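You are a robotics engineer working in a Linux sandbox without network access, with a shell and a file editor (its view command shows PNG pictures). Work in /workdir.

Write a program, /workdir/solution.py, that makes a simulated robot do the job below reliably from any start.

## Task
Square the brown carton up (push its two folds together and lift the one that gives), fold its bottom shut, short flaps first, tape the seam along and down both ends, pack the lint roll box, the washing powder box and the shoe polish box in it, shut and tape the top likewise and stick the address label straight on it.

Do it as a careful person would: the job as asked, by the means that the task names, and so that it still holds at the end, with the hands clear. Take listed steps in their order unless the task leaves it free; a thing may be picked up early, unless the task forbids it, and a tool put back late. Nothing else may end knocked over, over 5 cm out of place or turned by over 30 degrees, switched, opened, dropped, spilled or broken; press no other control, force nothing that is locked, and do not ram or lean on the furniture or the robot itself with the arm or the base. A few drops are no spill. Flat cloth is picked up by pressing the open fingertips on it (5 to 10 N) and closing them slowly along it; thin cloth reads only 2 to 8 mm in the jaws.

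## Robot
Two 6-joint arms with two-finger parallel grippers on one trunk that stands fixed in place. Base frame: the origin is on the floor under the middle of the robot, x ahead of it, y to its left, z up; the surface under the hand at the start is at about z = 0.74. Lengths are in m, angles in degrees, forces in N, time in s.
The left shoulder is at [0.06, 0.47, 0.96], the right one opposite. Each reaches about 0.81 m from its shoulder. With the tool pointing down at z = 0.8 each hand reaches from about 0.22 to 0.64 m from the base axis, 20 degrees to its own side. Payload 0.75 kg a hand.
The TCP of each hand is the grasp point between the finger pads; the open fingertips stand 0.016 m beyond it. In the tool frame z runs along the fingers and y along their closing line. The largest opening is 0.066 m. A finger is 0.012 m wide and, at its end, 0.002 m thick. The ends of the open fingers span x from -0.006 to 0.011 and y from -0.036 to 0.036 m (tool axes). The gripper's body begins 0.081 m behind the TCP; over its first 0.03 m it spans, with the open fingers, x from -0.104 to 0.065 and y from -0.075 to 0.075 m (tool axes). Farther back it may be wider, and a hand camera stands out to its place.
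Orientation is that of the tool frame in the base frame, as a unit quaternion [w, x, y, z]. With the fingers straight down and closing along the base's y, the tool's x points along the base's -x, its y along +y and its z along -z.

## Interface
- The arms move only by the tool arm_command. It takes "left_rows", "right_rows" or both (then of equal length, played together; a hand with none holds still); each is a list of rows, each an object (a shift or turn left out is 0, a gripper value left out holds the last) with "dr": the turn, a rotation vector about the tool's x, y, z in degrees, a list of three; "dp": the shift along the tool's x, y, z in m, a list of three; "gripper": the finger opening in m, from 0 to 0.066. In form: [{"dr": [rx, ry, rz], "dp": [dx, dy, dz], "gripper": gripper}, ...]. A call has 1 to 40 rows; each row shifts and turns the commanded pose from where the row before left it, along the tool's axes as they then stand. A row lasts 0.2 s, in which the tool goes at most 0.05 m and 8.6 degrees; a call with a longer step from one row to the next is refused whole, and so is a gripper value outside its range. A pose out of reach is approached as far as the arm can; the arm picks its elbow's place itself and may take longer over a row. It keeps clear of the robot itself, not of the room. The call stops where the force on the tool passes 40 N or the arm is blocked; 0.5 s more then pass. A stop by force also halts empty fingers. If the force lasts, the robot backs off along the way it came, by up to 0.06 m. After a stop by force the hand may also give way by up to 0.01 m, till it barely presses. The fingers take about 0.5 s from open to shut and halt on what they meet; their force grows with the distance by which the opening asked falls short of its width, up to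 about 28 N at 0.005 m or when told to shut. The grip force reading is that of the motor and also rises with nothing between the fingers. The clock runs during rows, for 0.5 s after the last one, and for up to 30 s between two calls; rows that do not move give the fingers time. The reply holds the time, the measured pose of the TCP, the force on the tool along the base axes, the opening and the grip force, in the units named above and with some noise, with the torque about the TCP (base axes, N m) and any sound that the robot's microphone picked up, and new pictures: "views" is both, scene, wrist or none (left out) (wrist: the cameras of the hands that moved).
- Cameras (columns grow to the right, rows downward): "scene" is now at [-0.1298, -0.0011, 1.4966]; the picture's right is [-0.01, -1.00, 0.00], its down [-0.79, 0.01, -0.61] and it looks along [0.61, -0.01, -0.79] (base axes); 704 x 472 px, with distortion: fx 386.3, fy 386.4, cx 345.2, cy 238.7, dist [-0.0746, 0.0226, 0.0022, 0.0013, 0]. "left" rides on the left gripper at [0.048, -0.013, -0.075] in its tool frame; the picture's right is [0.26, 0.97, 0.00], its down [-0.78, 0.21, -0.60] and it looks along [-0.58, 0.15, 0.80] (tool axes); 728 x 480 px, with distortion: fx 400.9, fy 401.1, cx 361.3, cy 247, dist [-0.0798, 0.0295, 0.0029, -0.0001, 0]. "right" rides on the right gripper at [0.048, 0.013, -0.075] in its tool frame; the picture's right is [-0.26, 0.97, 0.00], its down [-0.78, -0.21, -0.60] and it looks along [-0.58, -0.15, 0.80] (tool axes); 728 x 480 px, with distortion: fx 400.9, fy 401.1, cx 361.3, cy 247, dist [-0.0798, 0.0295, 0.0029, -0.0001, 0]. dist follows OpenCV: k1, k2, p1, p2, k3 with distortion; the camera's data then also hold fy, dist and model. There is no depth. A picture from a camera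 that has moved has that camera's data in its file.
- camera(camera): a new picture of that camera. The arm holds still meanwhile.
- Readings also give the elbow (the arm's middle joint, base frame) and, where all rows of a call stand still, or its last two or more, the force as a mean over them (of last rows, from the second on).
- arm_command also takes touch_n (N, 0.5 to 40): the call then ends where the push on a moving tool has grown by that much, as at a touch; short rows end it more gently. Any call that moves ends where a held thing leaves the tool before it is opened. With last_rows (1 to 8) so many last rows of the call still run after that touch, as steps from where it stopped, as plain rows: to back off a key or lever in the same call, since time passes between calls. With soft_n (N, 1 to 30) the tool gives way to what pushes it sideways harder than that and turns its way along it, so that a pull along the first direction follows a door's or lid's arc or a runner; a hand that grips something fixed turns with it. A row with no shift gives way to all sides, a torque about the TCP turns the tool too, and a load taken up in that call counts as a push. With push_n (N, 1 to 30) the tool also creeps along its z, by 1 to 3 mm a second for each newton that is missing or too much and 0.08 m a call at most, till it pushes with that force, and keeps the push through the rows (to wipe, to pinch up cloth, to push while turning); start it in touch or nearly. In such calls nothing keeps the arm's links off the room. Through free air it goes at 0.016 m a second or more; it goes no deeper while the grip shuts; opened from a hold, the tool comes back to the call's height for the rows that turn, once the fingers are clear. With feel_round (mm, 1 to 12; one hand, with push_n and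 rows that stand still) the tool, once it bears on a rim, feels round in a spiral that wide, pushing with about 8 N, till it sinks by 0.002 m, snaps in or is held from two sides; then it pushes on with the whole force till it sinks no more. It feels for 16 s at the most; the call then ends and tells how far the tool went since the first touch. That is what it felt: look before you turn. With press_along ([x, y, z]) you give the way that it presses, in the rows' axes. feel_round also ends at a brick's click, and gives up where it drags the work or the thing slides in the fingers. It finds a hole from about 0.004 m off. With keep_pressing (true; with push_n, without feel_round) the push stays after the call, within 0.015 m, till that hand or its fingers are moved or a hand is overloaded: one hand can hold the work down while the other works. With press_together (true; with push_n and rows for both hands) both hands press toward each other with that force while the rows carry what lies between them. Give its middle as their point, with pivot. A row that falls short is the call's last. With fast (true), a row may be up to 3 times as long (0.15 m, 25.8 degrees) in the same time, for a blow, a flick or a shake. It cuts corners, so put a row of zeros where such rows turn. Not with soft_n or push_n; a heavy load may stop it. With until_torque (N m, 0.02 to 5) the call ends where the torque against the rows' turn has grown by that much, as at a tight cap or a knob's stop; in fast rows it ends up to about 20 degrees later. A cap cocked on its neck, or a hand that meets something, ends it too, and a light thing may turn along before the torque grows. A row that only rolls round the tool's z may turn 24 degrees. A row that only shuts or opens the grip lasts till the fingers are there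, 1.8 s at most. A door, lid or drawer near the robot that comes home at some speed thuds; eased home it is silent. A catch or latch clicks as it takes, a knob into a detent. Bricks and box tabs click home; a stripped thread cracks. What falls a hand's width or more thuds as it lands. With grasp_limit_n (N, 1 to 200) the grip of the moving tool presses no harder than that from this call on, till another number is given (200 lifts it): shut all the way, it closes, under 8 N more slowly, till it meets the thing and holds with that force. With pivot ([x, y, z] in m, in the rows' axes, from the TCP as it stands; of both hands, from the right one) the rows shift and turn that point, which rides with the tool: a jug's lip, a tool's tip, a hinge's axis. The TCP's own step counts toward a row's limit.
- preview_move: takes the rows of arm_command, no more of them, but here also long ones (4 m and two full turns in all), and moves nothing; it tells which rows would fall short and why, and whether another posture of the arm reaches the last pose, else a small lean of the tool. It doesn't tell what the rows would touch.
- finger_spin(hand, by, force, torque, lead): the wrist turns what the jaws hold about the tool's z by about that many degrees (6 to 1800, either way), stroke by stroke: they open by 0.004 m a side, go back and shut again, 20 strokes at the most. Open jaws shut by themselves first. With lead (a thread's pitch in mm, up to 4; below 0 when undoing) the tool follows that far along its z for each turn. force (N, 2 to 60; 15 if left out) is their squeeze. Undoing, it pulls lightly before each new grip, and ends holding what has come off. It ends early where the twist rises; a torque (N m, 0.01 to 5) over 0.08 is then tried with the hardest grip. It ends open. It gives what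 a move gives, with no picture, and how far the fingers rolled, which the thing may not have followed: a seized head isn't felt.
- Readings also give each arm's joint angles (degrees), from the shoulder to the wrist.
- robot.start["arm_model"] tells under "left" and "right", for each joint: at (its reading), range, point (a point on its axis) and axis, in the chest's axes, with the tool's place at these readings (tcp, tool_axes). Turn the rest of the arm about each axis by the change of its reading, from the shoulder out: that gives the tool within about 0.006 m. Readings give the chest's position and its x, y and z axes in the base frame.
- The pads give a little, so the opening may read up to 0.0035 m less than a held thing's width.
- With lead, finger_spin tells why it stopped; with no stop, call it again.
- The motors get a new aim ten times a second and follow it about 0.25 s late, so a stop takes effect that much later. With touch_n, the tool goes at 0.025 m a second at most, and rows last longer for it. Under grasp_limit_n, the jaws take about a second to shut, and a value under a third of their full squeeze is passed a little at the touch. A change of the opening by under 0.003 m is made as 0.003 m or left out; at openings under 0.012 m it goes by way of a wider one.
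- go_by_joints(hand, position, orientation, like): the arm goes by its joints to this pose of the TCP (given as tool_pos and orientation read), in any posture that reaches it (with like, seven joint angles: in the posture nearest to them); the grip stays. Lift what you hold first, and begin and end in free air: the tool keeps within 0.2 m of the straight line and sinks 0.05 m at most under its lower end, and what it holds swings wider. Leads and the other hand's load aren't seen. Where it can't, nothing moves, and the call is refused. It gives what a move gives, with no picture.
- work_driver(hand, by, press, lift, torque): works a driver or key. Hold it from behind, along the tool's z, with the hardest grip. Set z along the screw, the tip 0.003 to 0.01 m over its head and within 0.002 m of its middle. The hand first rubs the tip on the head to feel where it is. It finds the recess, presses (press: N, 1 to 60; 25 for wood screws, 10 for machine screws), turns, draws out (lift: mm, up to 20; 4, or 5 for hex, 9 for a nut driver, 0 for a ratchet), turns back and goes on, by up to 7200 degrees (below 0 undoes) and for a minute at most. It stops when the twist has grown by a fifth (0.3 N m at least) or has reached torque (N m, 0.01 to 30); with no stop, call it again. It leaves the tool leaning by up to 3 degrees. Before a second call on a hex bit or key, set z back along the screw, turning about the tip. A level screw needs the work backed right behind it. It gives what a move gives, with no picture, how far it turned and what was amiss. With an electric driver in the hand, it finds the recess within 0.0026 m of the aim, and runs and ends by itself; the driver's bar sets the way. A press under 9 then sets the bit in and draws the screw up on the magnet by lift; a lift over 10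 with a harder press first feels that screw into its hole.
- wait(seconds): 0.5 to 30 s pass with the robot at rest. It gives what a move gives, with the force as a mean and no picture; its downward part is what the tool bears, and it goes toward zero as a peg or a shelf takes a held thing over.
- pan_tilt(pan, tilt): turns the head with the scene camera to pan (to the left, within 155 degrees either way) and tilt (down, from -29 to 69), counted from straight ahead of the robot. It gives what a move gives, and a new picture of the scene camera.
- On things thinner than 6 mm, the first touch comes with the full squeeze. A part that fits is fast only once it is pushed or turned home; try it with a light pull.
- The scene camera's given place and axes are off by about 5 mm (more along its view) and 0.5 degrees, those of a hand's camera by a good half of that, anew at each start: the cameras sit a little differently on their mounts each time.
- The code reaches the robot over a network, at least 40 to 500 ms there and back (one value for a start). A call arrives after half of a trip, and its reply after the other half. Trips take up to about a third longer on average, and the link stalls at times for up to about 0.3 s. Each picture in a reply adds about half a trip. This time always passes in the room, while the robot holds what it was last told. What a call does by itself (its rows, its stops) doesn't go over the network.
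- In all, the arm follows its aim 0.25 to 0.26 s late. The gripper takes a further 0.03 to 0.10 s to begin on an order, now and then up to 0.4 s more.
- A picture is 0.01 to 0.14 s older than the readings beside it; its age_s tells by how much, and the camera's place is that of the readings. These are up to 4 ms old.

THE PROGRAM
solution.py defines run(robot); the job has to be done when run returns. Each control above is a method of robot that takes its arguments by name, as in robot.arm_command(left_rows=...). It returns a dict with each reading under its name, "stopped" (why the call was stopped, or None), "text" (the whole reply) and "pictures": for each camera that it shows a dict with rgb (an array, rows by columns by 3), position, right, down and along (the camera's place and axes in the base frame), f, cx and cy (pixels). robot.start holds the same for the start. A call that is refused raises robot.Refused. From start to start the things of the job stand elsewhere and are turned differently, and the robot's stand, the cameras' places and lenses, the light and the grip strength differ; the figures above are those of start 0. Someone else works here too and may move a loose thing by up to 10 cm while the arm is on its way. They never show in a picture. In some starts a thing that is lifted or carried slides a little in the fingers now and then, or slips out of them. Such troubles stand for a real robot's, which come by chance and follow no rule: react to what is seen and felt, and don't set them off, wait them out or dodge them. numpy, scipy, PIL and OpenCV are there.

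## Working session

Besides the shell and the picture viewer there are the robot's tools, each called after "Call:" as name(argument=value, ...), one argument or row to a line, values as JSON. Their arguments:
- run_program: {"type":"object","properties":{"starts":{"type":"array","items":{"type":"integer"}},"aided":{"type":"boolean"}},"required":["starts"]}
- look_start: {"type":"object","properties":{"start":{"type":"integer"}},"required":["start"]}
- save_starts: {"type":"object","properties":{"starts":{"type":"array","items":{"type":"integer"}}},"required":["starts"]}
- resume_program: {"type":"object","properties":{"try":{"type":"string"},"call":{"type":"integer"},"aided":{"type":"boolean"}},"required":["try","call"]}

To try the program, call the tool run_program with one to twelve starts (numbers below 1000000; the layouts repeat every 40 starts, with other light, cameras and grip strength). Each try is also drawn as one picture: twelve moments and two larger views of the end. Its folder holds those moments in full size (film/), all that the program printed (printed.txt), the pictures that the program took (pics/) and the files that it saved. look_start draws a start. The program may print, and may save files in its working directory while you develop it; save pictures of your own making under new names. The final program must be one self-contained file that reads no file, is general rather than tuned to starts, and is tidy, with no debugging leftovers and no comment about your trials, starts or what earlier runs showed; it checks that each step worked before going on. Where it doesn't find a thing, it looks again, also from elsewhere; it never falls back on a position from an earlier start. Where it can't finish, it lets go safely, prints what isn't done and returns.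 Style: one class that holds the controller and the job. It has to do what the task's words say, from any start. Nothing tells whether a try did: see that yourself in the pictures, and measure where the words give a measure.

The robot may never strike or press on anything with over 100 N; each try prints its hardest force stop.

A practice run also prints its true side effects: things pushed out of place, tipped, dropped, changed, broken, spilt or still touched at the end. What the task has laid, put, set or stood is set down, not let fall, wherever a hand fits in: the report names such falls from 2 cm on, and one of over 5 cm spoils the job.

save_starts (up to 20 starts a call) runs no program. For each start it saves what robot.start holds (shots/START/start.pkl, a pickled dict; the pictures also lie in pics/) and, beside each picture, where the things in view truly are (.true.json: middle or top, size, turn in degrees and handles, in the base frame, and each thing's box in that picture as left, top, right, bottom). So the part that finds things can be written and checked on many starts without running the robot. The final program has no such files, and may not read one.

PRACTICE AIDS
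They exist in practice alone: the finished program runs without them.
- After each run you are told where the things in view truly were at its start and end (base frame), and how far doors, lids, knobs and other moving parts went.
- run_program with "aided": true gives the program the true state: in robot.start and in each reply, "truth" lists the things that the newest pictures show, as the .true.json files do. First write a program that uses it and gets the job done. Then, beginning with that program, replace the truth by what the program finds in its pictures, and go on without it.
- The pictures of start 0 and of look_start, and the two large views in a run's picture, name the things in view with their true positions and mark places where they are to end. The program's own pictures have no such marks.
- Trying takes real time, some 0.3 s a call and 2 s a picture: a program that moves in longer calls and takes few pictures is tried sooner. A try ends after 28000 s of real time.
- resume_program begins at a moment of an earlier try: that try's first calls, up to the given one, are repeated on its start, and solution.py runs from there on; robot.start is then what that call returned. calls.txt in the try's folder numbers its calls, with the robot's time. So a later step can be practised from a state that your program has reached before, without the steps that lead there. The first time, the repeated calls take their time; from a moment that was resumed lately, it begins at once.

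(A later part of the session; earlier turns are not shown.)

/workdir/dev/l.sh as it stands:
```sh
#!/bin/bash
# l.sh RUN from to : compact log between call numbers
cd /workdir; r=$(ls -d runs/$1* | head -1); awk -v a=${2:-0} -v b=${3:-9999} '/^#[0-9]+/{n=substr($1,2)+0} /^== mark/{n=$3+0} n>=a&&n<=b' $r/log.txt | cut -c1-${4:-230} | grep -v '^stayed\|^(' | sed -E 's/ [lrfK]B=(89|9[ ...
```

```bash
cd /workdir; dev/l.sh 147 312 1000 220 | grep -v '^pinch\|T gun\|rip\|^lead\| T C\| T K\|^press\|^carton' | cut -c1-200 | head -70;  sort -n tmp/dry3.txt | cut -c1-200
```

```text
#330 T box:[.634 .117 .763] y-85 t0 C[.336 -.199 .866] y-44 rB=95
refine lint roll box [.675 .203 5.597] [.004 -.006 -1.846] .036
refine lint roll box [.632 .109 4.109] [-.006 -.003 .682] .515
carried lint roll box [.62 .28 -48]
#352 T box:[.625 .28 .763] y-136 t0 C[.336 -.199 .866] y-44 rB=95
refine lint roll box [.625 .279 -46] [.005 -.001 1.39 ] .493
== mark 355 fetched t=673
== mark 369 across t=699
== mark 414 STAGE6 t=779
== mark 440 splayed t=823
refine lint roll box [.629 .277 -46] [.003 -.002 .151] .739
== mark 454 held t=843
#463 T box:[.349 .04 .776] y-90 t10 C[.409 .003] y-90 fT=-42 lT=-2
packed [.35 .041 -.187] .337
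#467 T box:[.349 .044 .771] y-90 t0 C[.409 .003] y-90 fT=-42 lT=-2
#478 T box:[.352 .086 .771] y-91 t0 box:[.623 -.125 .76] y132 t0 box:[.661 -.253 .758] y29 t0 C[.414 .008] y-89 fT=-42 lT=-2
packed [.355 .081 -2.442] .567
#480 T box:[.352 .086 .771] y-91 t0 C[.414 .008] y-89 fT=-42 lT=-2
filled .059 .081
== mark 483 pack t=897
refine washing powder box [.62 -.133 41] [-.004 -.003 2.504] .585
carried washing powder box [.56 -.14 58]
#500 T box:[.563 -.131 .76] y148 t0 C[.414 .008] y-89 fT=-42 lT=-2
refine washing powder box [.56 -.139 57] [. .001 -.614] .578
== mark 503 pack t=926
refine washing powder box [.561 -.138 57] [.001 .001 -.203] .572
== mark 514 held t=942
#524 T box:[.357 .025 .767] y92 t1 C[.414 .009] y-89 fT=-42 lT=-2
packed [.357 .024 .957] .519
#528 T box:[.357 .027 .766] y92 t4 C[.414 .014] y-89 fT=-42 lT=-2
#542 T box:[.358 .117 .771] y-90 t0 box:[.359 .046 .766] y91 t4 box:[.661 -.253 .758] y29 t0 C[.416 .031] y-90 fT=-42 lT=-2
packed [.361 .061 2.887] .315
#544 T box:[.359 .046 .766] y91 t4 C[.416 .031] y-90 fT=-42 lT=-2
filled .007 .052
== mark 547 pack t=998
refine shoe polish box [.66 -.26 117] [-.001 -.001 -2.108] .302
slid shoe polish box [.661 -.26 119] [.593 -.241 119]
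#559 T box:[.594 -.234 .758] y29 t0 C[.416 .031] y-90 fT=-42 lT=-2
refine shoe polish box [.591 -.238 118] [-.002 .003 -1.337] .269
== mark 563 pack t=1023
refine shoe polish box [.595 -.242 118] [.004 -.004 -.267] .678
== mark 575 held t=1040
#591 T box:[.364 .008 .782] y-91 t2 C[.422 .047] y-90 fT=-42 lT=-2
packed [.364 .002 -2.282] .354
#595 T box:[.362 .004 .765] y-91 t0 C[.421 .046] y-91 fT=-42 lT=-2
Stopped: the right arm can't reach its work. Not done: pack the boxes fold the top tape the top stick the label on
approach < get_ready < close_ranks < pack_box < advance < pack < fill < work
#606 T box:[.362 .004 .765] y-91 t0 box:[.363 .131 .771] y-90 t0 box:[.364 .064 .766] y90 t5 C[.421 .046] y-91 fT=-42 gun:[.413 -.399 .769] y-1 t0 lT=-2 label:[.
== mark 606 FAILED t=1097

0: sl cl Pll sw cw Pwr Psr 
real	3m42.909s
sys	0m0.109s
user	7m18.962s
1: sf sl cl Pll sw Pwr Psr 
2: cs sf cl sw cw cw Pll Pwl Psr 
3: cs sf cl cl Pll sw Pwr Psr 
4: cs cw cl sf cl Pll Pwr Psr 
5: cs cw cl cl Pll Pwr Psr 
6: sf sl Pll cw Pwr cs Psr 
7: cw sl Plr Pwr Psr 
8: sf sl cl Pll cw Pwr ss Psr 
9: cs sf cl cw Pll Pwl Psr 
10: cw cl sf sf cl Pll Pwr cs Psr 
11: sf sl cl Pll Pwl Psr 
12: cs sf sw sw Pll Pwr Psr 
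13: cs sl cl sw cw Pll Pwl Psr 
14: cs cw sl cl Pll Pwr Psr 
15: cs cw sl Plr Pwr Psr 
16: cl sf cl Pll cw Pwr cs Psr 
17: cw cl sf cl Pll Pwr cs Psr 
18: cs sf sl Pll Pwr Psr 
19: cs sf cl Pll cw Pwr Psr 
20: cs sf sl cw Pll Pwl Psr 
21: cs cw sf sl cl Pll Pwr Psr 
22: cs sf sl cl cl Pll sw Pwr Psr 
23: sf cw ss Pll Pwl Psr 
24: sl cl sw cw Pll Pwl Psr 
25: cl ss cs Pll cw Pwr Psl 
26: cs cl sw cw Pll Pwl Psr 
27: sf sl Plr cw Pwr Psr 
28: cs sf sw cw Pll Pwl Psr 
29: cl sf cl sw Pll Pwl cs Psr 
30: cw sf sl ss cs Pll Pwl Psl 
31: sf sw cw Pll Pwl Psr 
32: sf Pwr sl Plr ss Psr 
33: sf cw Pll Pwl Psl 
34: cs sf cl Pll sw Pwr Psr 
35: Pll cs Psr sw Pwr 
36: cl Pll cw Pwr Psr 
37: cs sf cw Pll Pwl Psr 
38: cs sf sw Pll sw Pwl Psr 
39: cs cw cl sf cl Pll Pwr Psr 
```

```bash
cd /workdir && wc -l src/*.py && cat src/j_pack.py
```

```text
   354 src/a_head.py
   191 src/b_see.py
   127 src/c_things.py
   299 src/d_ctrl.py
    82 src/e_look.py
   172 src/f_boxes.py
   169 src/g_square.py
   195 src/h_flaps.py
   217 src/i_tape.py
   216 src/j_pack.py
    97 src/k_label.py
    50 src/l_job.py
  2169 total

    # Turning the carton over

    def at_ends(self, place, height, force=0.0, gap=0.0, roll=None):
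        """Waypoints that hold the carton by its end walls. Given a roll, the right fingers are open to turn it."""
        centre, along = vec(*place[:2], TABLE + height), heading(place[2])
        if roll is None:
            left, right = slanting(-along, 50), slanting(along, -25)
        else:
            left, right = slanting(-along, 8, 78), turn(along, 25 - roll) @ frame(along - 0.14 * cos(roll) * Z, x=Z)
        return {hand: at(centre - SIDE[hand] * along * (LONG + gap), axes, TIP, SIDE[hand] * along * force)
                for hand, axes in zip(HANDS, (left, right))}

    def turning(self, start, goal):
        """The stages in which the hands take the carton off its top flaps and set it on its bottom."""
        low, high = 0.072, 2 * WALL + FLAP - 0.072
        return ([self.at_ends(start, high + lift, force, gap, 0)
                 for lift, force, gap in ((0.04, 0, 0.025), (0, 0, 0.012), (0, 0, 0), (0, SQUEEZE, 0), (0.025, SQUEEZE, 0))]
                + [self.at_ends(goal, 0.02 + SHORT * sin(roll) + max(high * cos(roll), -low * cos(roll)), SQUEEZE, 0, roll)
                   for roll in (15, 35, 60, 120, 150, 180)]
                + [self.at_ends(goal, low + lift, force, gap, 180)
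                   for lift, force, gap in ((0, SQUEEZE, 0), (0, 0, 0), (0, 0, 0.015), (0.05, 0, 0.03))])

    def turning_place(self):
        fixed = self.blocks_of("gun", "label")

        def merit(place):
            hands = np.concatenate([placed(hand_spheres(OPEN), stage[hand]) for stage in self.turning(place, place) for hand in HANDS])
            room = min(clearance(fixed, [on_table(place, (2 * LONG, 0.24, 0.1))]), *(gap_to(hands, box) for box in fixed))
            return min(room, 0.022) - np.linalg.norm((place - PACKING) * (0.06, 0.06, 0.0003))

        for place in sorted((PACKING + (0, y, yaw) for y in np.linspace(-0.09, 0.06, 11) for yaw in range(-12, 19, 6)), key=merit)[::-1]:
            if all(self.trace(hand, path) for stages in (self.turning(place, place), self.lifting(place))
                   for hand, path in self.each_hand(stages).items()):
                return place
        raise Failed("there is no room to turn the carton over")

    def packing_place(self):
        def merit(place):
            room = clearance(self.blocks_of("gun", "label"), [on_table(place, (2 * LONG, 2 * SHORT, 0.1))])
            return min(room, 0.015) - np.linalg.norm((place - PACKING) * (0.1, 0.25, 0.0003))

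        return max((PACKING + (x, y, yaw) for x in (0, -0.015, -0.03) for y in np.linspace(0, -0.05, 6) for yaw in (0, 8, 15)), key=merit)

    def each_hand(self, stages):
        return {hand: [stage[hand] for stage in stages] for hand in HANDS}

    def lifting(self, goal):
        """The stages in which the hands carry the shut carton between them to a goal."""
        half = (0.06, 0, 0.03), (0.02, 0, 0.012), (0.02, 0, 0), (0.02, SQUEEZE, 0), (0.032, SQUEEZE, 0)
        return [self.at_ends(place, self.height - TABLE + lift, force, gap) for place, order in ((self.carton, half), (goal, half[::-1]))
                for lift, force, gap in order]

    def lift_across(self, goal):
        self.get_ready(lambda: self.each_hand(self.lifting(goal)), 0)
        stages = self.lifting(goal)
        self.together(*stages[:2])
        self.settle(*HANDS, within=0.004)
        self.together(*stages[2:6], step=0.008, angle=4); self.peek()
        self.together(*stages[6:], step=0.008); self.peek()
        self.carton[:3] = goal
        self.enclose()

    def fetch_boxes(self, place):
        """Takes away the boxes that would hinder turning the carton at a place, or be hard to reach while it is packed."""
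        zones = [on_table(self.packing_place(), (0.24, 0.225, 0.18), (0, -0.028)), on_table(place, (0.24, 0.27, 0.01)),
                 on_table(place, (0.21, 0.17, 0.01), (-0.215, -0.01))]
        for name in GOODS:
            if name in self.boxes_in(zones) or self.things[name][1] > -0.08:
                for _ in range(5):
                    if not self.move_box(name, *itertools.product((zones, []), (PACKING_LEANS, LEANS))):
                        break
        self.clear(zones)

    def turn_over(self):
        goal = self.turning_place()
        self.fetch_boxes(goal); self.mark("fetched")
        self.lift_across(goal); self.mark("across")
        self.get_ready(lambda: self.each_hand(self.turning(self.carton, goal)), 0, OPEN)
        stages = self.turning(self.carton, goal)
        self.together(*stages[:2])
        self.settle(*HANDS)
        self.together(*stages[2:5], step=0.006); self.peek()
        self.together(*stages[5:8], step=0.01, angle=5); self.peek()
        self.together(*stages[8:11], step=0.01, angle=5); self.peek()
        self.together(*stages[11:], step=0.006); self.peek()
        self.stand(goal, 90)
        self.find_carton()
        if np.any(np.abs(self.carton[:3] - self.packing_place()) > (0.012, 0.01, 5)):
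            self.carry_carton(self.packing_place())
            self.let_go("right", 0.05)

    def bend_left_flap(self, start, angle):
        """Bends the far long flap out of the hand's way or back up, while the left hand holds the carton."""
        def plan():
            axes = sloping(heading(self.carton[2] - 5), 60 if angle < start else 42)
            hold = at(self.on_flap(RIGHT, 0, 0.03, 0.02), sloping(heading(self.carton[2] + 180), 78), NONE)
            path = []
            for share, via in zip(np.linspace(0.3, 1, 6), np.linspace(start, angle, 6)):
                force = share * self.on_flap(LEFT, via, 0, clear=1) - share * self.on_flap(LEFT, via, 0)
                path.append(at(self.on_flap(LEFT, via, 0.058, 0.01, -0.003), axes, TIP, 8 * force) if angle < start else
                            at(self.on_flap(LEFT, via, FLAP, -0.01, 0.006), axes, NONE, -2.3 * force))
            first = shifted(path[0], 0.015 * np.sign(start - angle) * self.rim()[2])
            last = shifted(path[-2], 0.015 * np.sign(start - angle) * self.rim()[2] + 0.07 * Z)
            return {"left": [shifted(hold, 0.09 * Z), hold, *(loaded(hold, -waypoint[2][:3] * (1, 1, 0) - 4 * Z) for waypoint in path), hold],
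                    "right": [shifted(first, 0.05 * Z), first, *path, last]}

        paths = self.get_ready(plan, 0.045, 0)
        self.pinch("left", paths["left"][:2])
        self.go("right", *paths["right"][:2])
        self.settle("right")
        self.move({hand: path[2:-1] for hand, path in paths.items()}, step=0.006, hold=1); self.peek()
        if angle > start:
            self.settle("right", within=0.003, rounds=2); self.peek()
        self.move({hand: path[-1:] for hand, path in paths.items()}, step=0.008); self.peek()
        self.let_go("left", 0.045, 0.09 * Z)
        self.carton[4 + LEFT] = -46 if angle < start else -8
        self.enclose()
        self.find_carton()

    # Packing. The boxes go in crosswise, side by side from the near end on, which leaves the far flap room to swing.

    def stowing(self, name, grip, stages):
        """Waypoints that hold a box at places along the carton, lifted over its floor and tilted toward its near end."""
        middle, along, right = self.rim()
        yaw, path = self.carton[2] + 90 * np.sign(grip[1][0, 0]), []
        for slot, lift, tilt in stages:
            centre = vec(*(middle + along * slot - right * min(0.017, 0.066 - GOODS[name][1][0] / 2))[:2], TABLE + FLOOR + lift)
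            place, axes, _ = self.holding((*centre[:2], yaw), grip, FLOOR + lift)
            edge, swing = centre - np.sign(tilt) * along * GOODS[name][1][1] / 2, turn(-right, tilt)
            path.append(at(edge + swing @ (place - edge), swing @ axes, NONE))
        return path

    def way_in(self, name, hand, grip):
        """The waypoints from over the carton to the first free slot (five of them) and out again."""
        slot = min(0.045, self.filled - 0.012 - GOODS[name][1][1] / 2)
        entry = min(slot - 0.018, 0.02)
        first, last = np.interp((entry, slot), *TILTS)
        return self.stowing(name, grip, [
            (0, 0.19, 16 * SIDE[hand]), (entry, 0.08, first), (entry, 0.02, first), (slot, 0.005, last), (slot, -0.003, last),
            (slot - 0.04 * sin(last), 0.04, last), (0, 0.08, 0), (0, 0.18, 16 * SIDE[hand])])

    def packed_at(self, name, view):
        """Where along the carton a box lies in it, if it does."""
        (colour, size), (middle, along, right) = GOODS[name], self.rim()
        walls = carton_model(self.height, self.lower)(self.carton)[0]
        fits = [fit([view], box_model(size + FLOOR * Z), (*(middle + along * slot - right * 0.015)[:2], self.carton[2] - 90),
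                    (0.015, 0.015, 10), colour, walls) for slot in np.linspace(-0.08, 0.08, 9)]
        place = best_fit(fits, 0.2)
        log("packed", place, max(f[1] for f in fits))
        return None if place is None else (place[:2] - middle[:2]) @ along[:2]

    def pack_box(self, name, hand, grip):
        if self.take_box(name, hand, grip, [self.holding(self.things[name], grip, lift) for lift in (0.06, 0)]):
            self.shift(hand, 0.06 * Z); self.mark("held")
            path = self.get_ready(lambda: {hand: self.way_in(name, hand, grip)}, None)[hand]
            if self.width(hand) > 0.03:
                self.go(hand, *path[:2], step=0.012)
                self.settle(hand)
                self.go(hand, *path[2:4], step=0.008, angle=3)
                self.go(hand, loaded(path[4], -3.5 * Z), step=0.003, hold=1); self.peek(name)
                self.let_go(hand, self.width(hand) + 0.011, NONE)
                self.go(hand, *path[5:7], step=0.008, angle=4)
                slot = self.packed_at(name, self.look(hand)); self.say(name)
                self.go(hand, path[7])
                if slot is not None:
                    del self.things[name]
                    self.rest(hand)
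                    return self.close_ranks(name, slot)
            self.let_go(hand, away=NONE)
        self.look_again(name, hand)

    def advance(self, name):
        """Packs a box, or brings it to where it can be taken better; false if neither can be done yet."""
        for hand, grip in self.box_grips(name, self.things[name], PACKING_LEANS):
            if self.trace(hand, self.way_in(name, hand, grip)):
                self.pack_box(name, hand, grip)
                return True
        return self.move_box(name, ([], PACKING_LEANS), ([], LEANS))

    def pack(self):
        for _ in range(18):
            waiting = [name for name in GOODS if name in self.things]
            if not waiting:
                return
            if not any(map(self.advance, waiting)):
                break
            self.mark("pack")
        raise Failed("the boxes can't be packed")

    def close_ranks(self, name, slot):
        """Pushes the box that has just gone in toward the near end, with two fingertips so that it stays square."""
        def plan():
            middle, along, right = self.rim()
            point, path = vec(*(middle - right * 0.015)[:2], TABLE + 0.026), []
            first, last = max(slot - width / 2 - 0.026, -0.085), self.filled - width - 0.009
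            for s, z in ((-0.02, 0.18), (first, 0.07), (first, 0), (last, 0), (last - 0.02, 0.01), (-0.03, 0.08), (-0.02, 0.18)):
                tilt = np.interp(s, (-0.085, -0.03, 0, 0.06), (-22, 0, 12, 27))
                path.append(at(point + along * (s - z * sin(tilt)) + z * Z, turn(-right, tilt) @ frame(-Z - 0.05 * right, x=-along)))
            return {"right": path}

        width = GOODS[name][1][1]
        for _ in range(3):
            path = self.get_ready(plan, 0.045)["right"]
            self.go("right", *path[:2])
            self.settle("right")
            self.go("right", *path[2:4], step=0.008, angle=3, hold=1); self.peek(*GOODS)
            self.go("right", *path[4:6], step=0.012)
            slot = self.packed_at(name, self.look("right")); self.say(name)
            self.go("right", path[6])
            self.rest("right")
            if slot is None:
                raise Failed(f"the {name} doesn't lie flat in the carton")
            if slot + width / 2 > self.filled - 0.009:
                break
        self.filled = min(self.filled - width, slot - width / 2 + 0.002); log("filled", self.filled, slot)
```

```bash
cd /workdir && cat src/c_things.py src/l_job.py && cat dev/full.sh dev/x.sh dev/build.sh dev/sum.sh
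```

```text
# The things: sizes in m. The gun's axes are x toward its nose, y to the side that trails, z toward its hub.
GOODS = {"lint roll box": ("green", vec(0.105, 0.047, 0.047)), "washing powder box": ("blue", vec(0.085, 0.052, 0.04)),
         "shoe polish box": ("red", vec(0.08, 0.045, 0.036))}
LONG, SHORT, WALL, FLAP, FLOOR = 0.1135, 0.0785, 0.051, 0.075, 0.007
NEAR, FAR, RIGHT, LEFT = range(4)
SQUEEZE, LEANS, PACKING_LEANS = 6, (10, 25, -10, 33, 40, -25, 48, 55, -40), (10, 20)
# A fingertip holds on card only end on, or else slanting across its closing line: the tool's pitch and spin for that.
DRAGGING = (85, 0), (85, 90), (85, -90), (80, 0), (48, 90), (48, -90), (53, 90), (53, -90), (40, 90), (40, -90)
# Places along the open carton, and the tilts with which a hand gets there past the short flaps.
TILTS = (-0.085, -0.02, 0.02, 0.085), (-27, 0, 0, 27)
FLAT = vec(0.372, 0.25)
LABEL, LABEL_HEIGHT = vec(0.114, 0.076), 0.075
ROLL, ROLLER, HANDLE = vec(0.0325, 0.01, 0.001), vec(0.141, -0.051, 0.001), vec(-0.091, -0.017, 0.002)
GRIP, ROLLER_RADIUS, ON_TOP, TAIL = vec(-0.066, -0.018, -0.003), 0.0125, 0.0115, -0.052
NOSE, SLIP = 0.15, (-0.012, -0.004)
SEAM = ((-0.16, 0.035, 15), (-0.16, TAIL, 18), (-0.126, 0.015, 18), (0, ON_TOP, 4), (0.11, ON_TOP, -45), (0.145, -0.006, -50), (0.145, -0.018, -63))
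GUN_SPHERES = np.r_[[(*(ROLL + 0.03 * heading(a)), 0.027) for a in range(0, 360, 45)],
                    rod(ROLLER - 0.018 * Z, ROLLER + 0.018 * Z, 0.014, 3), rod((-0.15, -0.017, 0), (0.11, -0.03, 0), 0.016, 8)]
SHAPES = {"gun": (((0.13, 0.024, 0.044), HANDLE), ((0.106, 0.06, 0.06), ROLL), ((0.06, 0.106, 0.06), ROLL),
                  ((0.085, 0.085, 0.06), ROLL), ((0.08, 0.06, 0.056), (0.115, -0.035))),
          "label": (((0.145, 0.12, 0.076), (0.0145, 0)),), "flat": (((*FLAT, 0.011), NONE),),
          **{name: ((size, NONE),) for name, (_, size) in GOODS.items()}}

# Where both arms reach the carton best: x, y and the heading of its seam, for standing it up, shutting and packing it.
STANDING, PACKING = vec(0.34, -0.08, 95), vec(0.335, 0.0, 90)
SHUTTING = np.linspace((0.39, -0.14, 136), (0.385, -0.08, 141.5), 7)


def blocks(name, place):
    return [on_table(place, size, offset) for size, offset in SHAPES[name]]


def box_model(size):
    def model(p):
        faces = cuboid(vec(p[0], p[1], TABLE + size[2] / 2), turn(Z, p[2]), size / 2)
        return faces, rims(faces)
    return model


def flat_model(p):
    """The flat carton from above: p is its middle and the heading toward its left fold."""
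    along, across, centre = heading(p[2]), heading(p[2] - 90), vec(p[0], p[1], TABLE + 0.011)
    faces = [quad(centre + along * s + across * t, along * length, across * width)
             for s, length in ((0.111, 0.075), (-0.075, 0.111)) for t, width in ((-0.088, 0.037), (0, 0.051), (0.088, 0.037))]
    return faces, rims(faces)


def tube_model(p):
    """The opened carton on its side: p is the middle of its lower wall, its heading and the angle at its left fold."""
    along, across = heading(p[2]), heading(p[2] - 90)
    long, short = along * 0.112, (Z * sin(p[3]) - along * cos(p[3])) * 0.0765
    centre = vec(p[0], p[1], TABLE + 0.003) + short
    faces = [quad(centre + s * out + across * t, side, across * width) for out, side in ((short, long), (long, short))
             for s in (-1, 1) for t, width in ((-0.088, 0.037), (0, 0.051), (0.088, 0.037))]
    return faces, rims(faces)


def hanging_label(tip, yaw):
    """The label in the fingertips: p is its slip along and across, its turn and its droop."""
    def model(p):
        along, across = heading(yaw + p[2]), heading(yaw + p[2] + 90)
        start, faces = tip + turn(Z, yaw) @ vec(p[0], p[1], 0) - 0.017 * (along - 0.2 * Z), []
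        for share in (0.15, 0.75, 1, 1.05):
            half = (along * cos(12 + share * p[3]) - Z * sin(12 + share * p[3])) * LABEL[0] / 8
            faces.append(quad(start + half, half, across * LABEL[1] / 2))
            start = start + 2 * half
        edges = rims(faces)
        middles = edges.mean(1)
        return faces, edges[(np.linalg.norm(middles[:, None] - middles, axis=2) < 1e-6).sum(1) == 1]
    return model


def label_model(p, height=LABEL_HEIGHT):
    """The label lying flat: p is its middle and the heading from its free end to its other."""
    face = quad(vec(p[0], p[1], TABLE + height), heading(p[2]) * LABEL[0] / 2, heading(p[2] + 90) * LABEL[1] / 2)
    return [face], rims([face])


def gun_shape(origin, axes):
    top, bottom = disc(ROLL + 0.0235 * Z, np.eye(3), 0.053), disc(ROLL - 0.0235 * Z, np.eye(3), 0.053)
    handle = cuboid(HANDLE, np.eye(3), (0.063, 0.0105, 0.013))
    tape = [np.array([a - 0.0235 * Z, b - 0.0235 * Z, b + 0.0235 * Z, a + 0.0235 * Z])
            for a, b in ((vec(0.076, 0.04, 0.001), vec(0.124, -0.059, 0.001)),
                         (vec(0.124, -0.059, 0.001), ROLLER + vec(0.008, -0.012, 0)))]
    faces = [top, bottom] + handle + tape + [np.array([top[i - 1], top[i], bottom[i], bottom[i - 1]]) for i in range(16)]
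    edges = np.r_[rims([top, bottom, disc(ROLL + 0.0235 * Z, np.eye(3), 0.037)] + handle),
                  [face[pair] for face in tape for pair in ([0, 1], [2, 3])]]
    return [origin + face @ axes.T for face in faces], origin + edges @ axes.T


def gun_model(p):
    return gun_shape(vec(p[0], p[1], TABLE + 0.029), turn(Z, p[2]))


def gun_in_hand(p):
    """The gun's origin and axes in the tool's: p is its swing, lean and twist in the jaws and its slip along x and z."""
    axes = (turn(Z, p[1]) @ turn(X, p[2]) @ turn(Y, p[0] - 90) @ DOWN @ turn(Z, 180)).T
    return -axes @ (GRIP + vec(p[3], 0, p[4])), axes


def carton_faces(centre, along, across, up, upper, lower):
    """The walls and flaps. Flap angles go by side: ahead along, back along, ahead across, back across."""
    faces = []
    for k, (out, edge, hinge) in enumerate(((along * LONG, across * SHORT, WALL - 0.003),
                                            (-along * LONG, across * SHORT, WALL - 0.003),
                                            (across * SHORT, along * LONG, WALL), (-across * SHORT, along * LONG, WALL))):
        inward = unit(np.cross(up, edge))
        inward *= -np.sign(inward @ out)
        faces.append(quad(centre + out, edge, up * hinge))
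        for way, angle in ((up, upper[k]), (-up, lower[k])):
            flap = (way * cos(angle) + inward * sin(angle)) * (FLAP + 0.003 * sin(angle)**2) / 2
            faces.append(quad(centre + out + way * hinge + flap, edge * (0.96 if k < 2 else 0.995), flap))
    return faces


def carton_model(height, lower):
    """The standing carton: p is its middle, heading, skew and the angles of its upper flaps."""
    def model(p):
        faces = carton_faces(vec(p[0], p[1], height), heading(p[2]), heading(p[2] + 90 + p[3]), Z, p[4:], [lower] * 4)
        return faces, rims(faces)
    return model


MODELS = {"gun": (gun_model, "gun", 0.2), "label": (label_model, "white", 0.3), "flat": (flat_model, "card", 0.12),
          **{name: (box_model(size), colour, 0.24) for name, (colour, size) in GOODS.items()}}

    # The job

    def shut(self):
        self.carry_carton(self.shutting_place()); self.mark("carried")
        self.fold_flaps()

    def fill(self):
        self.bend_left_flap(0, -80); self.mark("splayed")
        self.pack()
        self.bend_left_flap(-50, -3)

    def survey(self):
        self.calibrate()
        self.locate("gun", "label", "flat", *GOODS); self.check()
        self.forget("unseen")

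    def withdraw(self, hand):
        """Sets down what the hand still carries and takes it clear."""
        if hand == "right" and self.gun is not None:
            self.shift(hand, 0.1 * Z)
            self.put_gun_back()
        elif hand in self.way_back:
            self.approach(hand, self.way_back[hand])
            self.go(hand, *self.way_back[hand], step=0.008)
            self.let_go(hand)
        elif self.room(hand, [self.joints(hand)])[0] < 0.02:
            self.let_go(hand, away=NONE)
            self.shift(hand, 0.04 * (Z - self.aim[hand][1][:, 2]))
        self.rest(hand)

    def work(self):
        steps_left = [("find the things", self.survey), ("square the carton up", self.square_up), ("stand it up", self.stand_up),
                      ("fold the bottom", self.shut), ("tape the bottom", self.tape), ("turn it over", self.turn_over),
                      ("pack the boxes", self.fill), ("fold the top", self.shut), ("tape the top", self.tape),
                      ("stick the label on", self.stick_label)]; self.skip(steps_left)
        try:
            while steps_left:
                steps_left[0][1]()
                steps_left.pop(0); self.stage()
            self.rest(*HANDS)
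        except (Failed, self.robot.Refused) as trouble:
            print(f"Stopped: {trouble}. Not done: " + ", ".join(name for name, _ in steps_left)); self.trace_back()
            for hand in reversed(HANDS):
                with contextlib.suppress(Failed, self.robot.Refused):
                    self.withdraw(hand)


def run(robot):
    Packer(robot).work()
#!/bin/bash
cd /workdir; dev/build.sh; cat > solution.py <<P
import sys; sys.path.insert(0,'/workdir/dev')
from har import *
def f(d):
    ${2:-pass}
    d.work()
def run(robot): go(robot,f,${1:-None})
P
#!/bin/bash
# x.sh "('RUN',call)" < body : experiment wrapper
cd /workdir; dev/build.sh; { echo "import sys; sys.path.insert(0,'/workdir/dev')"; echo "from har import *"; echo "def f(d):"; sed 's/^/    /'; echo "def run(robot): go(robot,f,$1)"; } > solution.py
#!/bin/bash
cd /workdir; cat src/[a-z]_*.py > dev/job.py
python - <<'P'
import re
H=r'(log|self\.(peek|peek_gun|mark|say|gun_truth|check|skip|stage|trace_back))\('
o=[re.sub(r'; '+H+'.*','',l) for l in open('/workdir/dev/job.py') if not re.match(r'\s*'+H,l)]
open('/workdir/dev/final.py','w').write(''.join(o)); compile(''.join(o),'final','exec')
P
#!/bin/bash
# one-line outcome per start of the latest (or given) run
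cd /workdir; N=${1:-$(ls runs | sed 's/_.*//' | sort -n | tail -1)}; for r in runs/${N}_*; do echo "--- ${r#runs/} $(grep STAGE $r/log.txt | awk '{printf "%s ",$3}')"; grep -A1 -E '^Stopped|Error' $r/log.txt | sed 's/Not done.*//' | cut -c1-200; grep -E '^tape|thud|stop by|blocked|FAILED' $r/log.txt | sed -E 's/ [lr] \[.*\]//' | cut -c1-120; done
```

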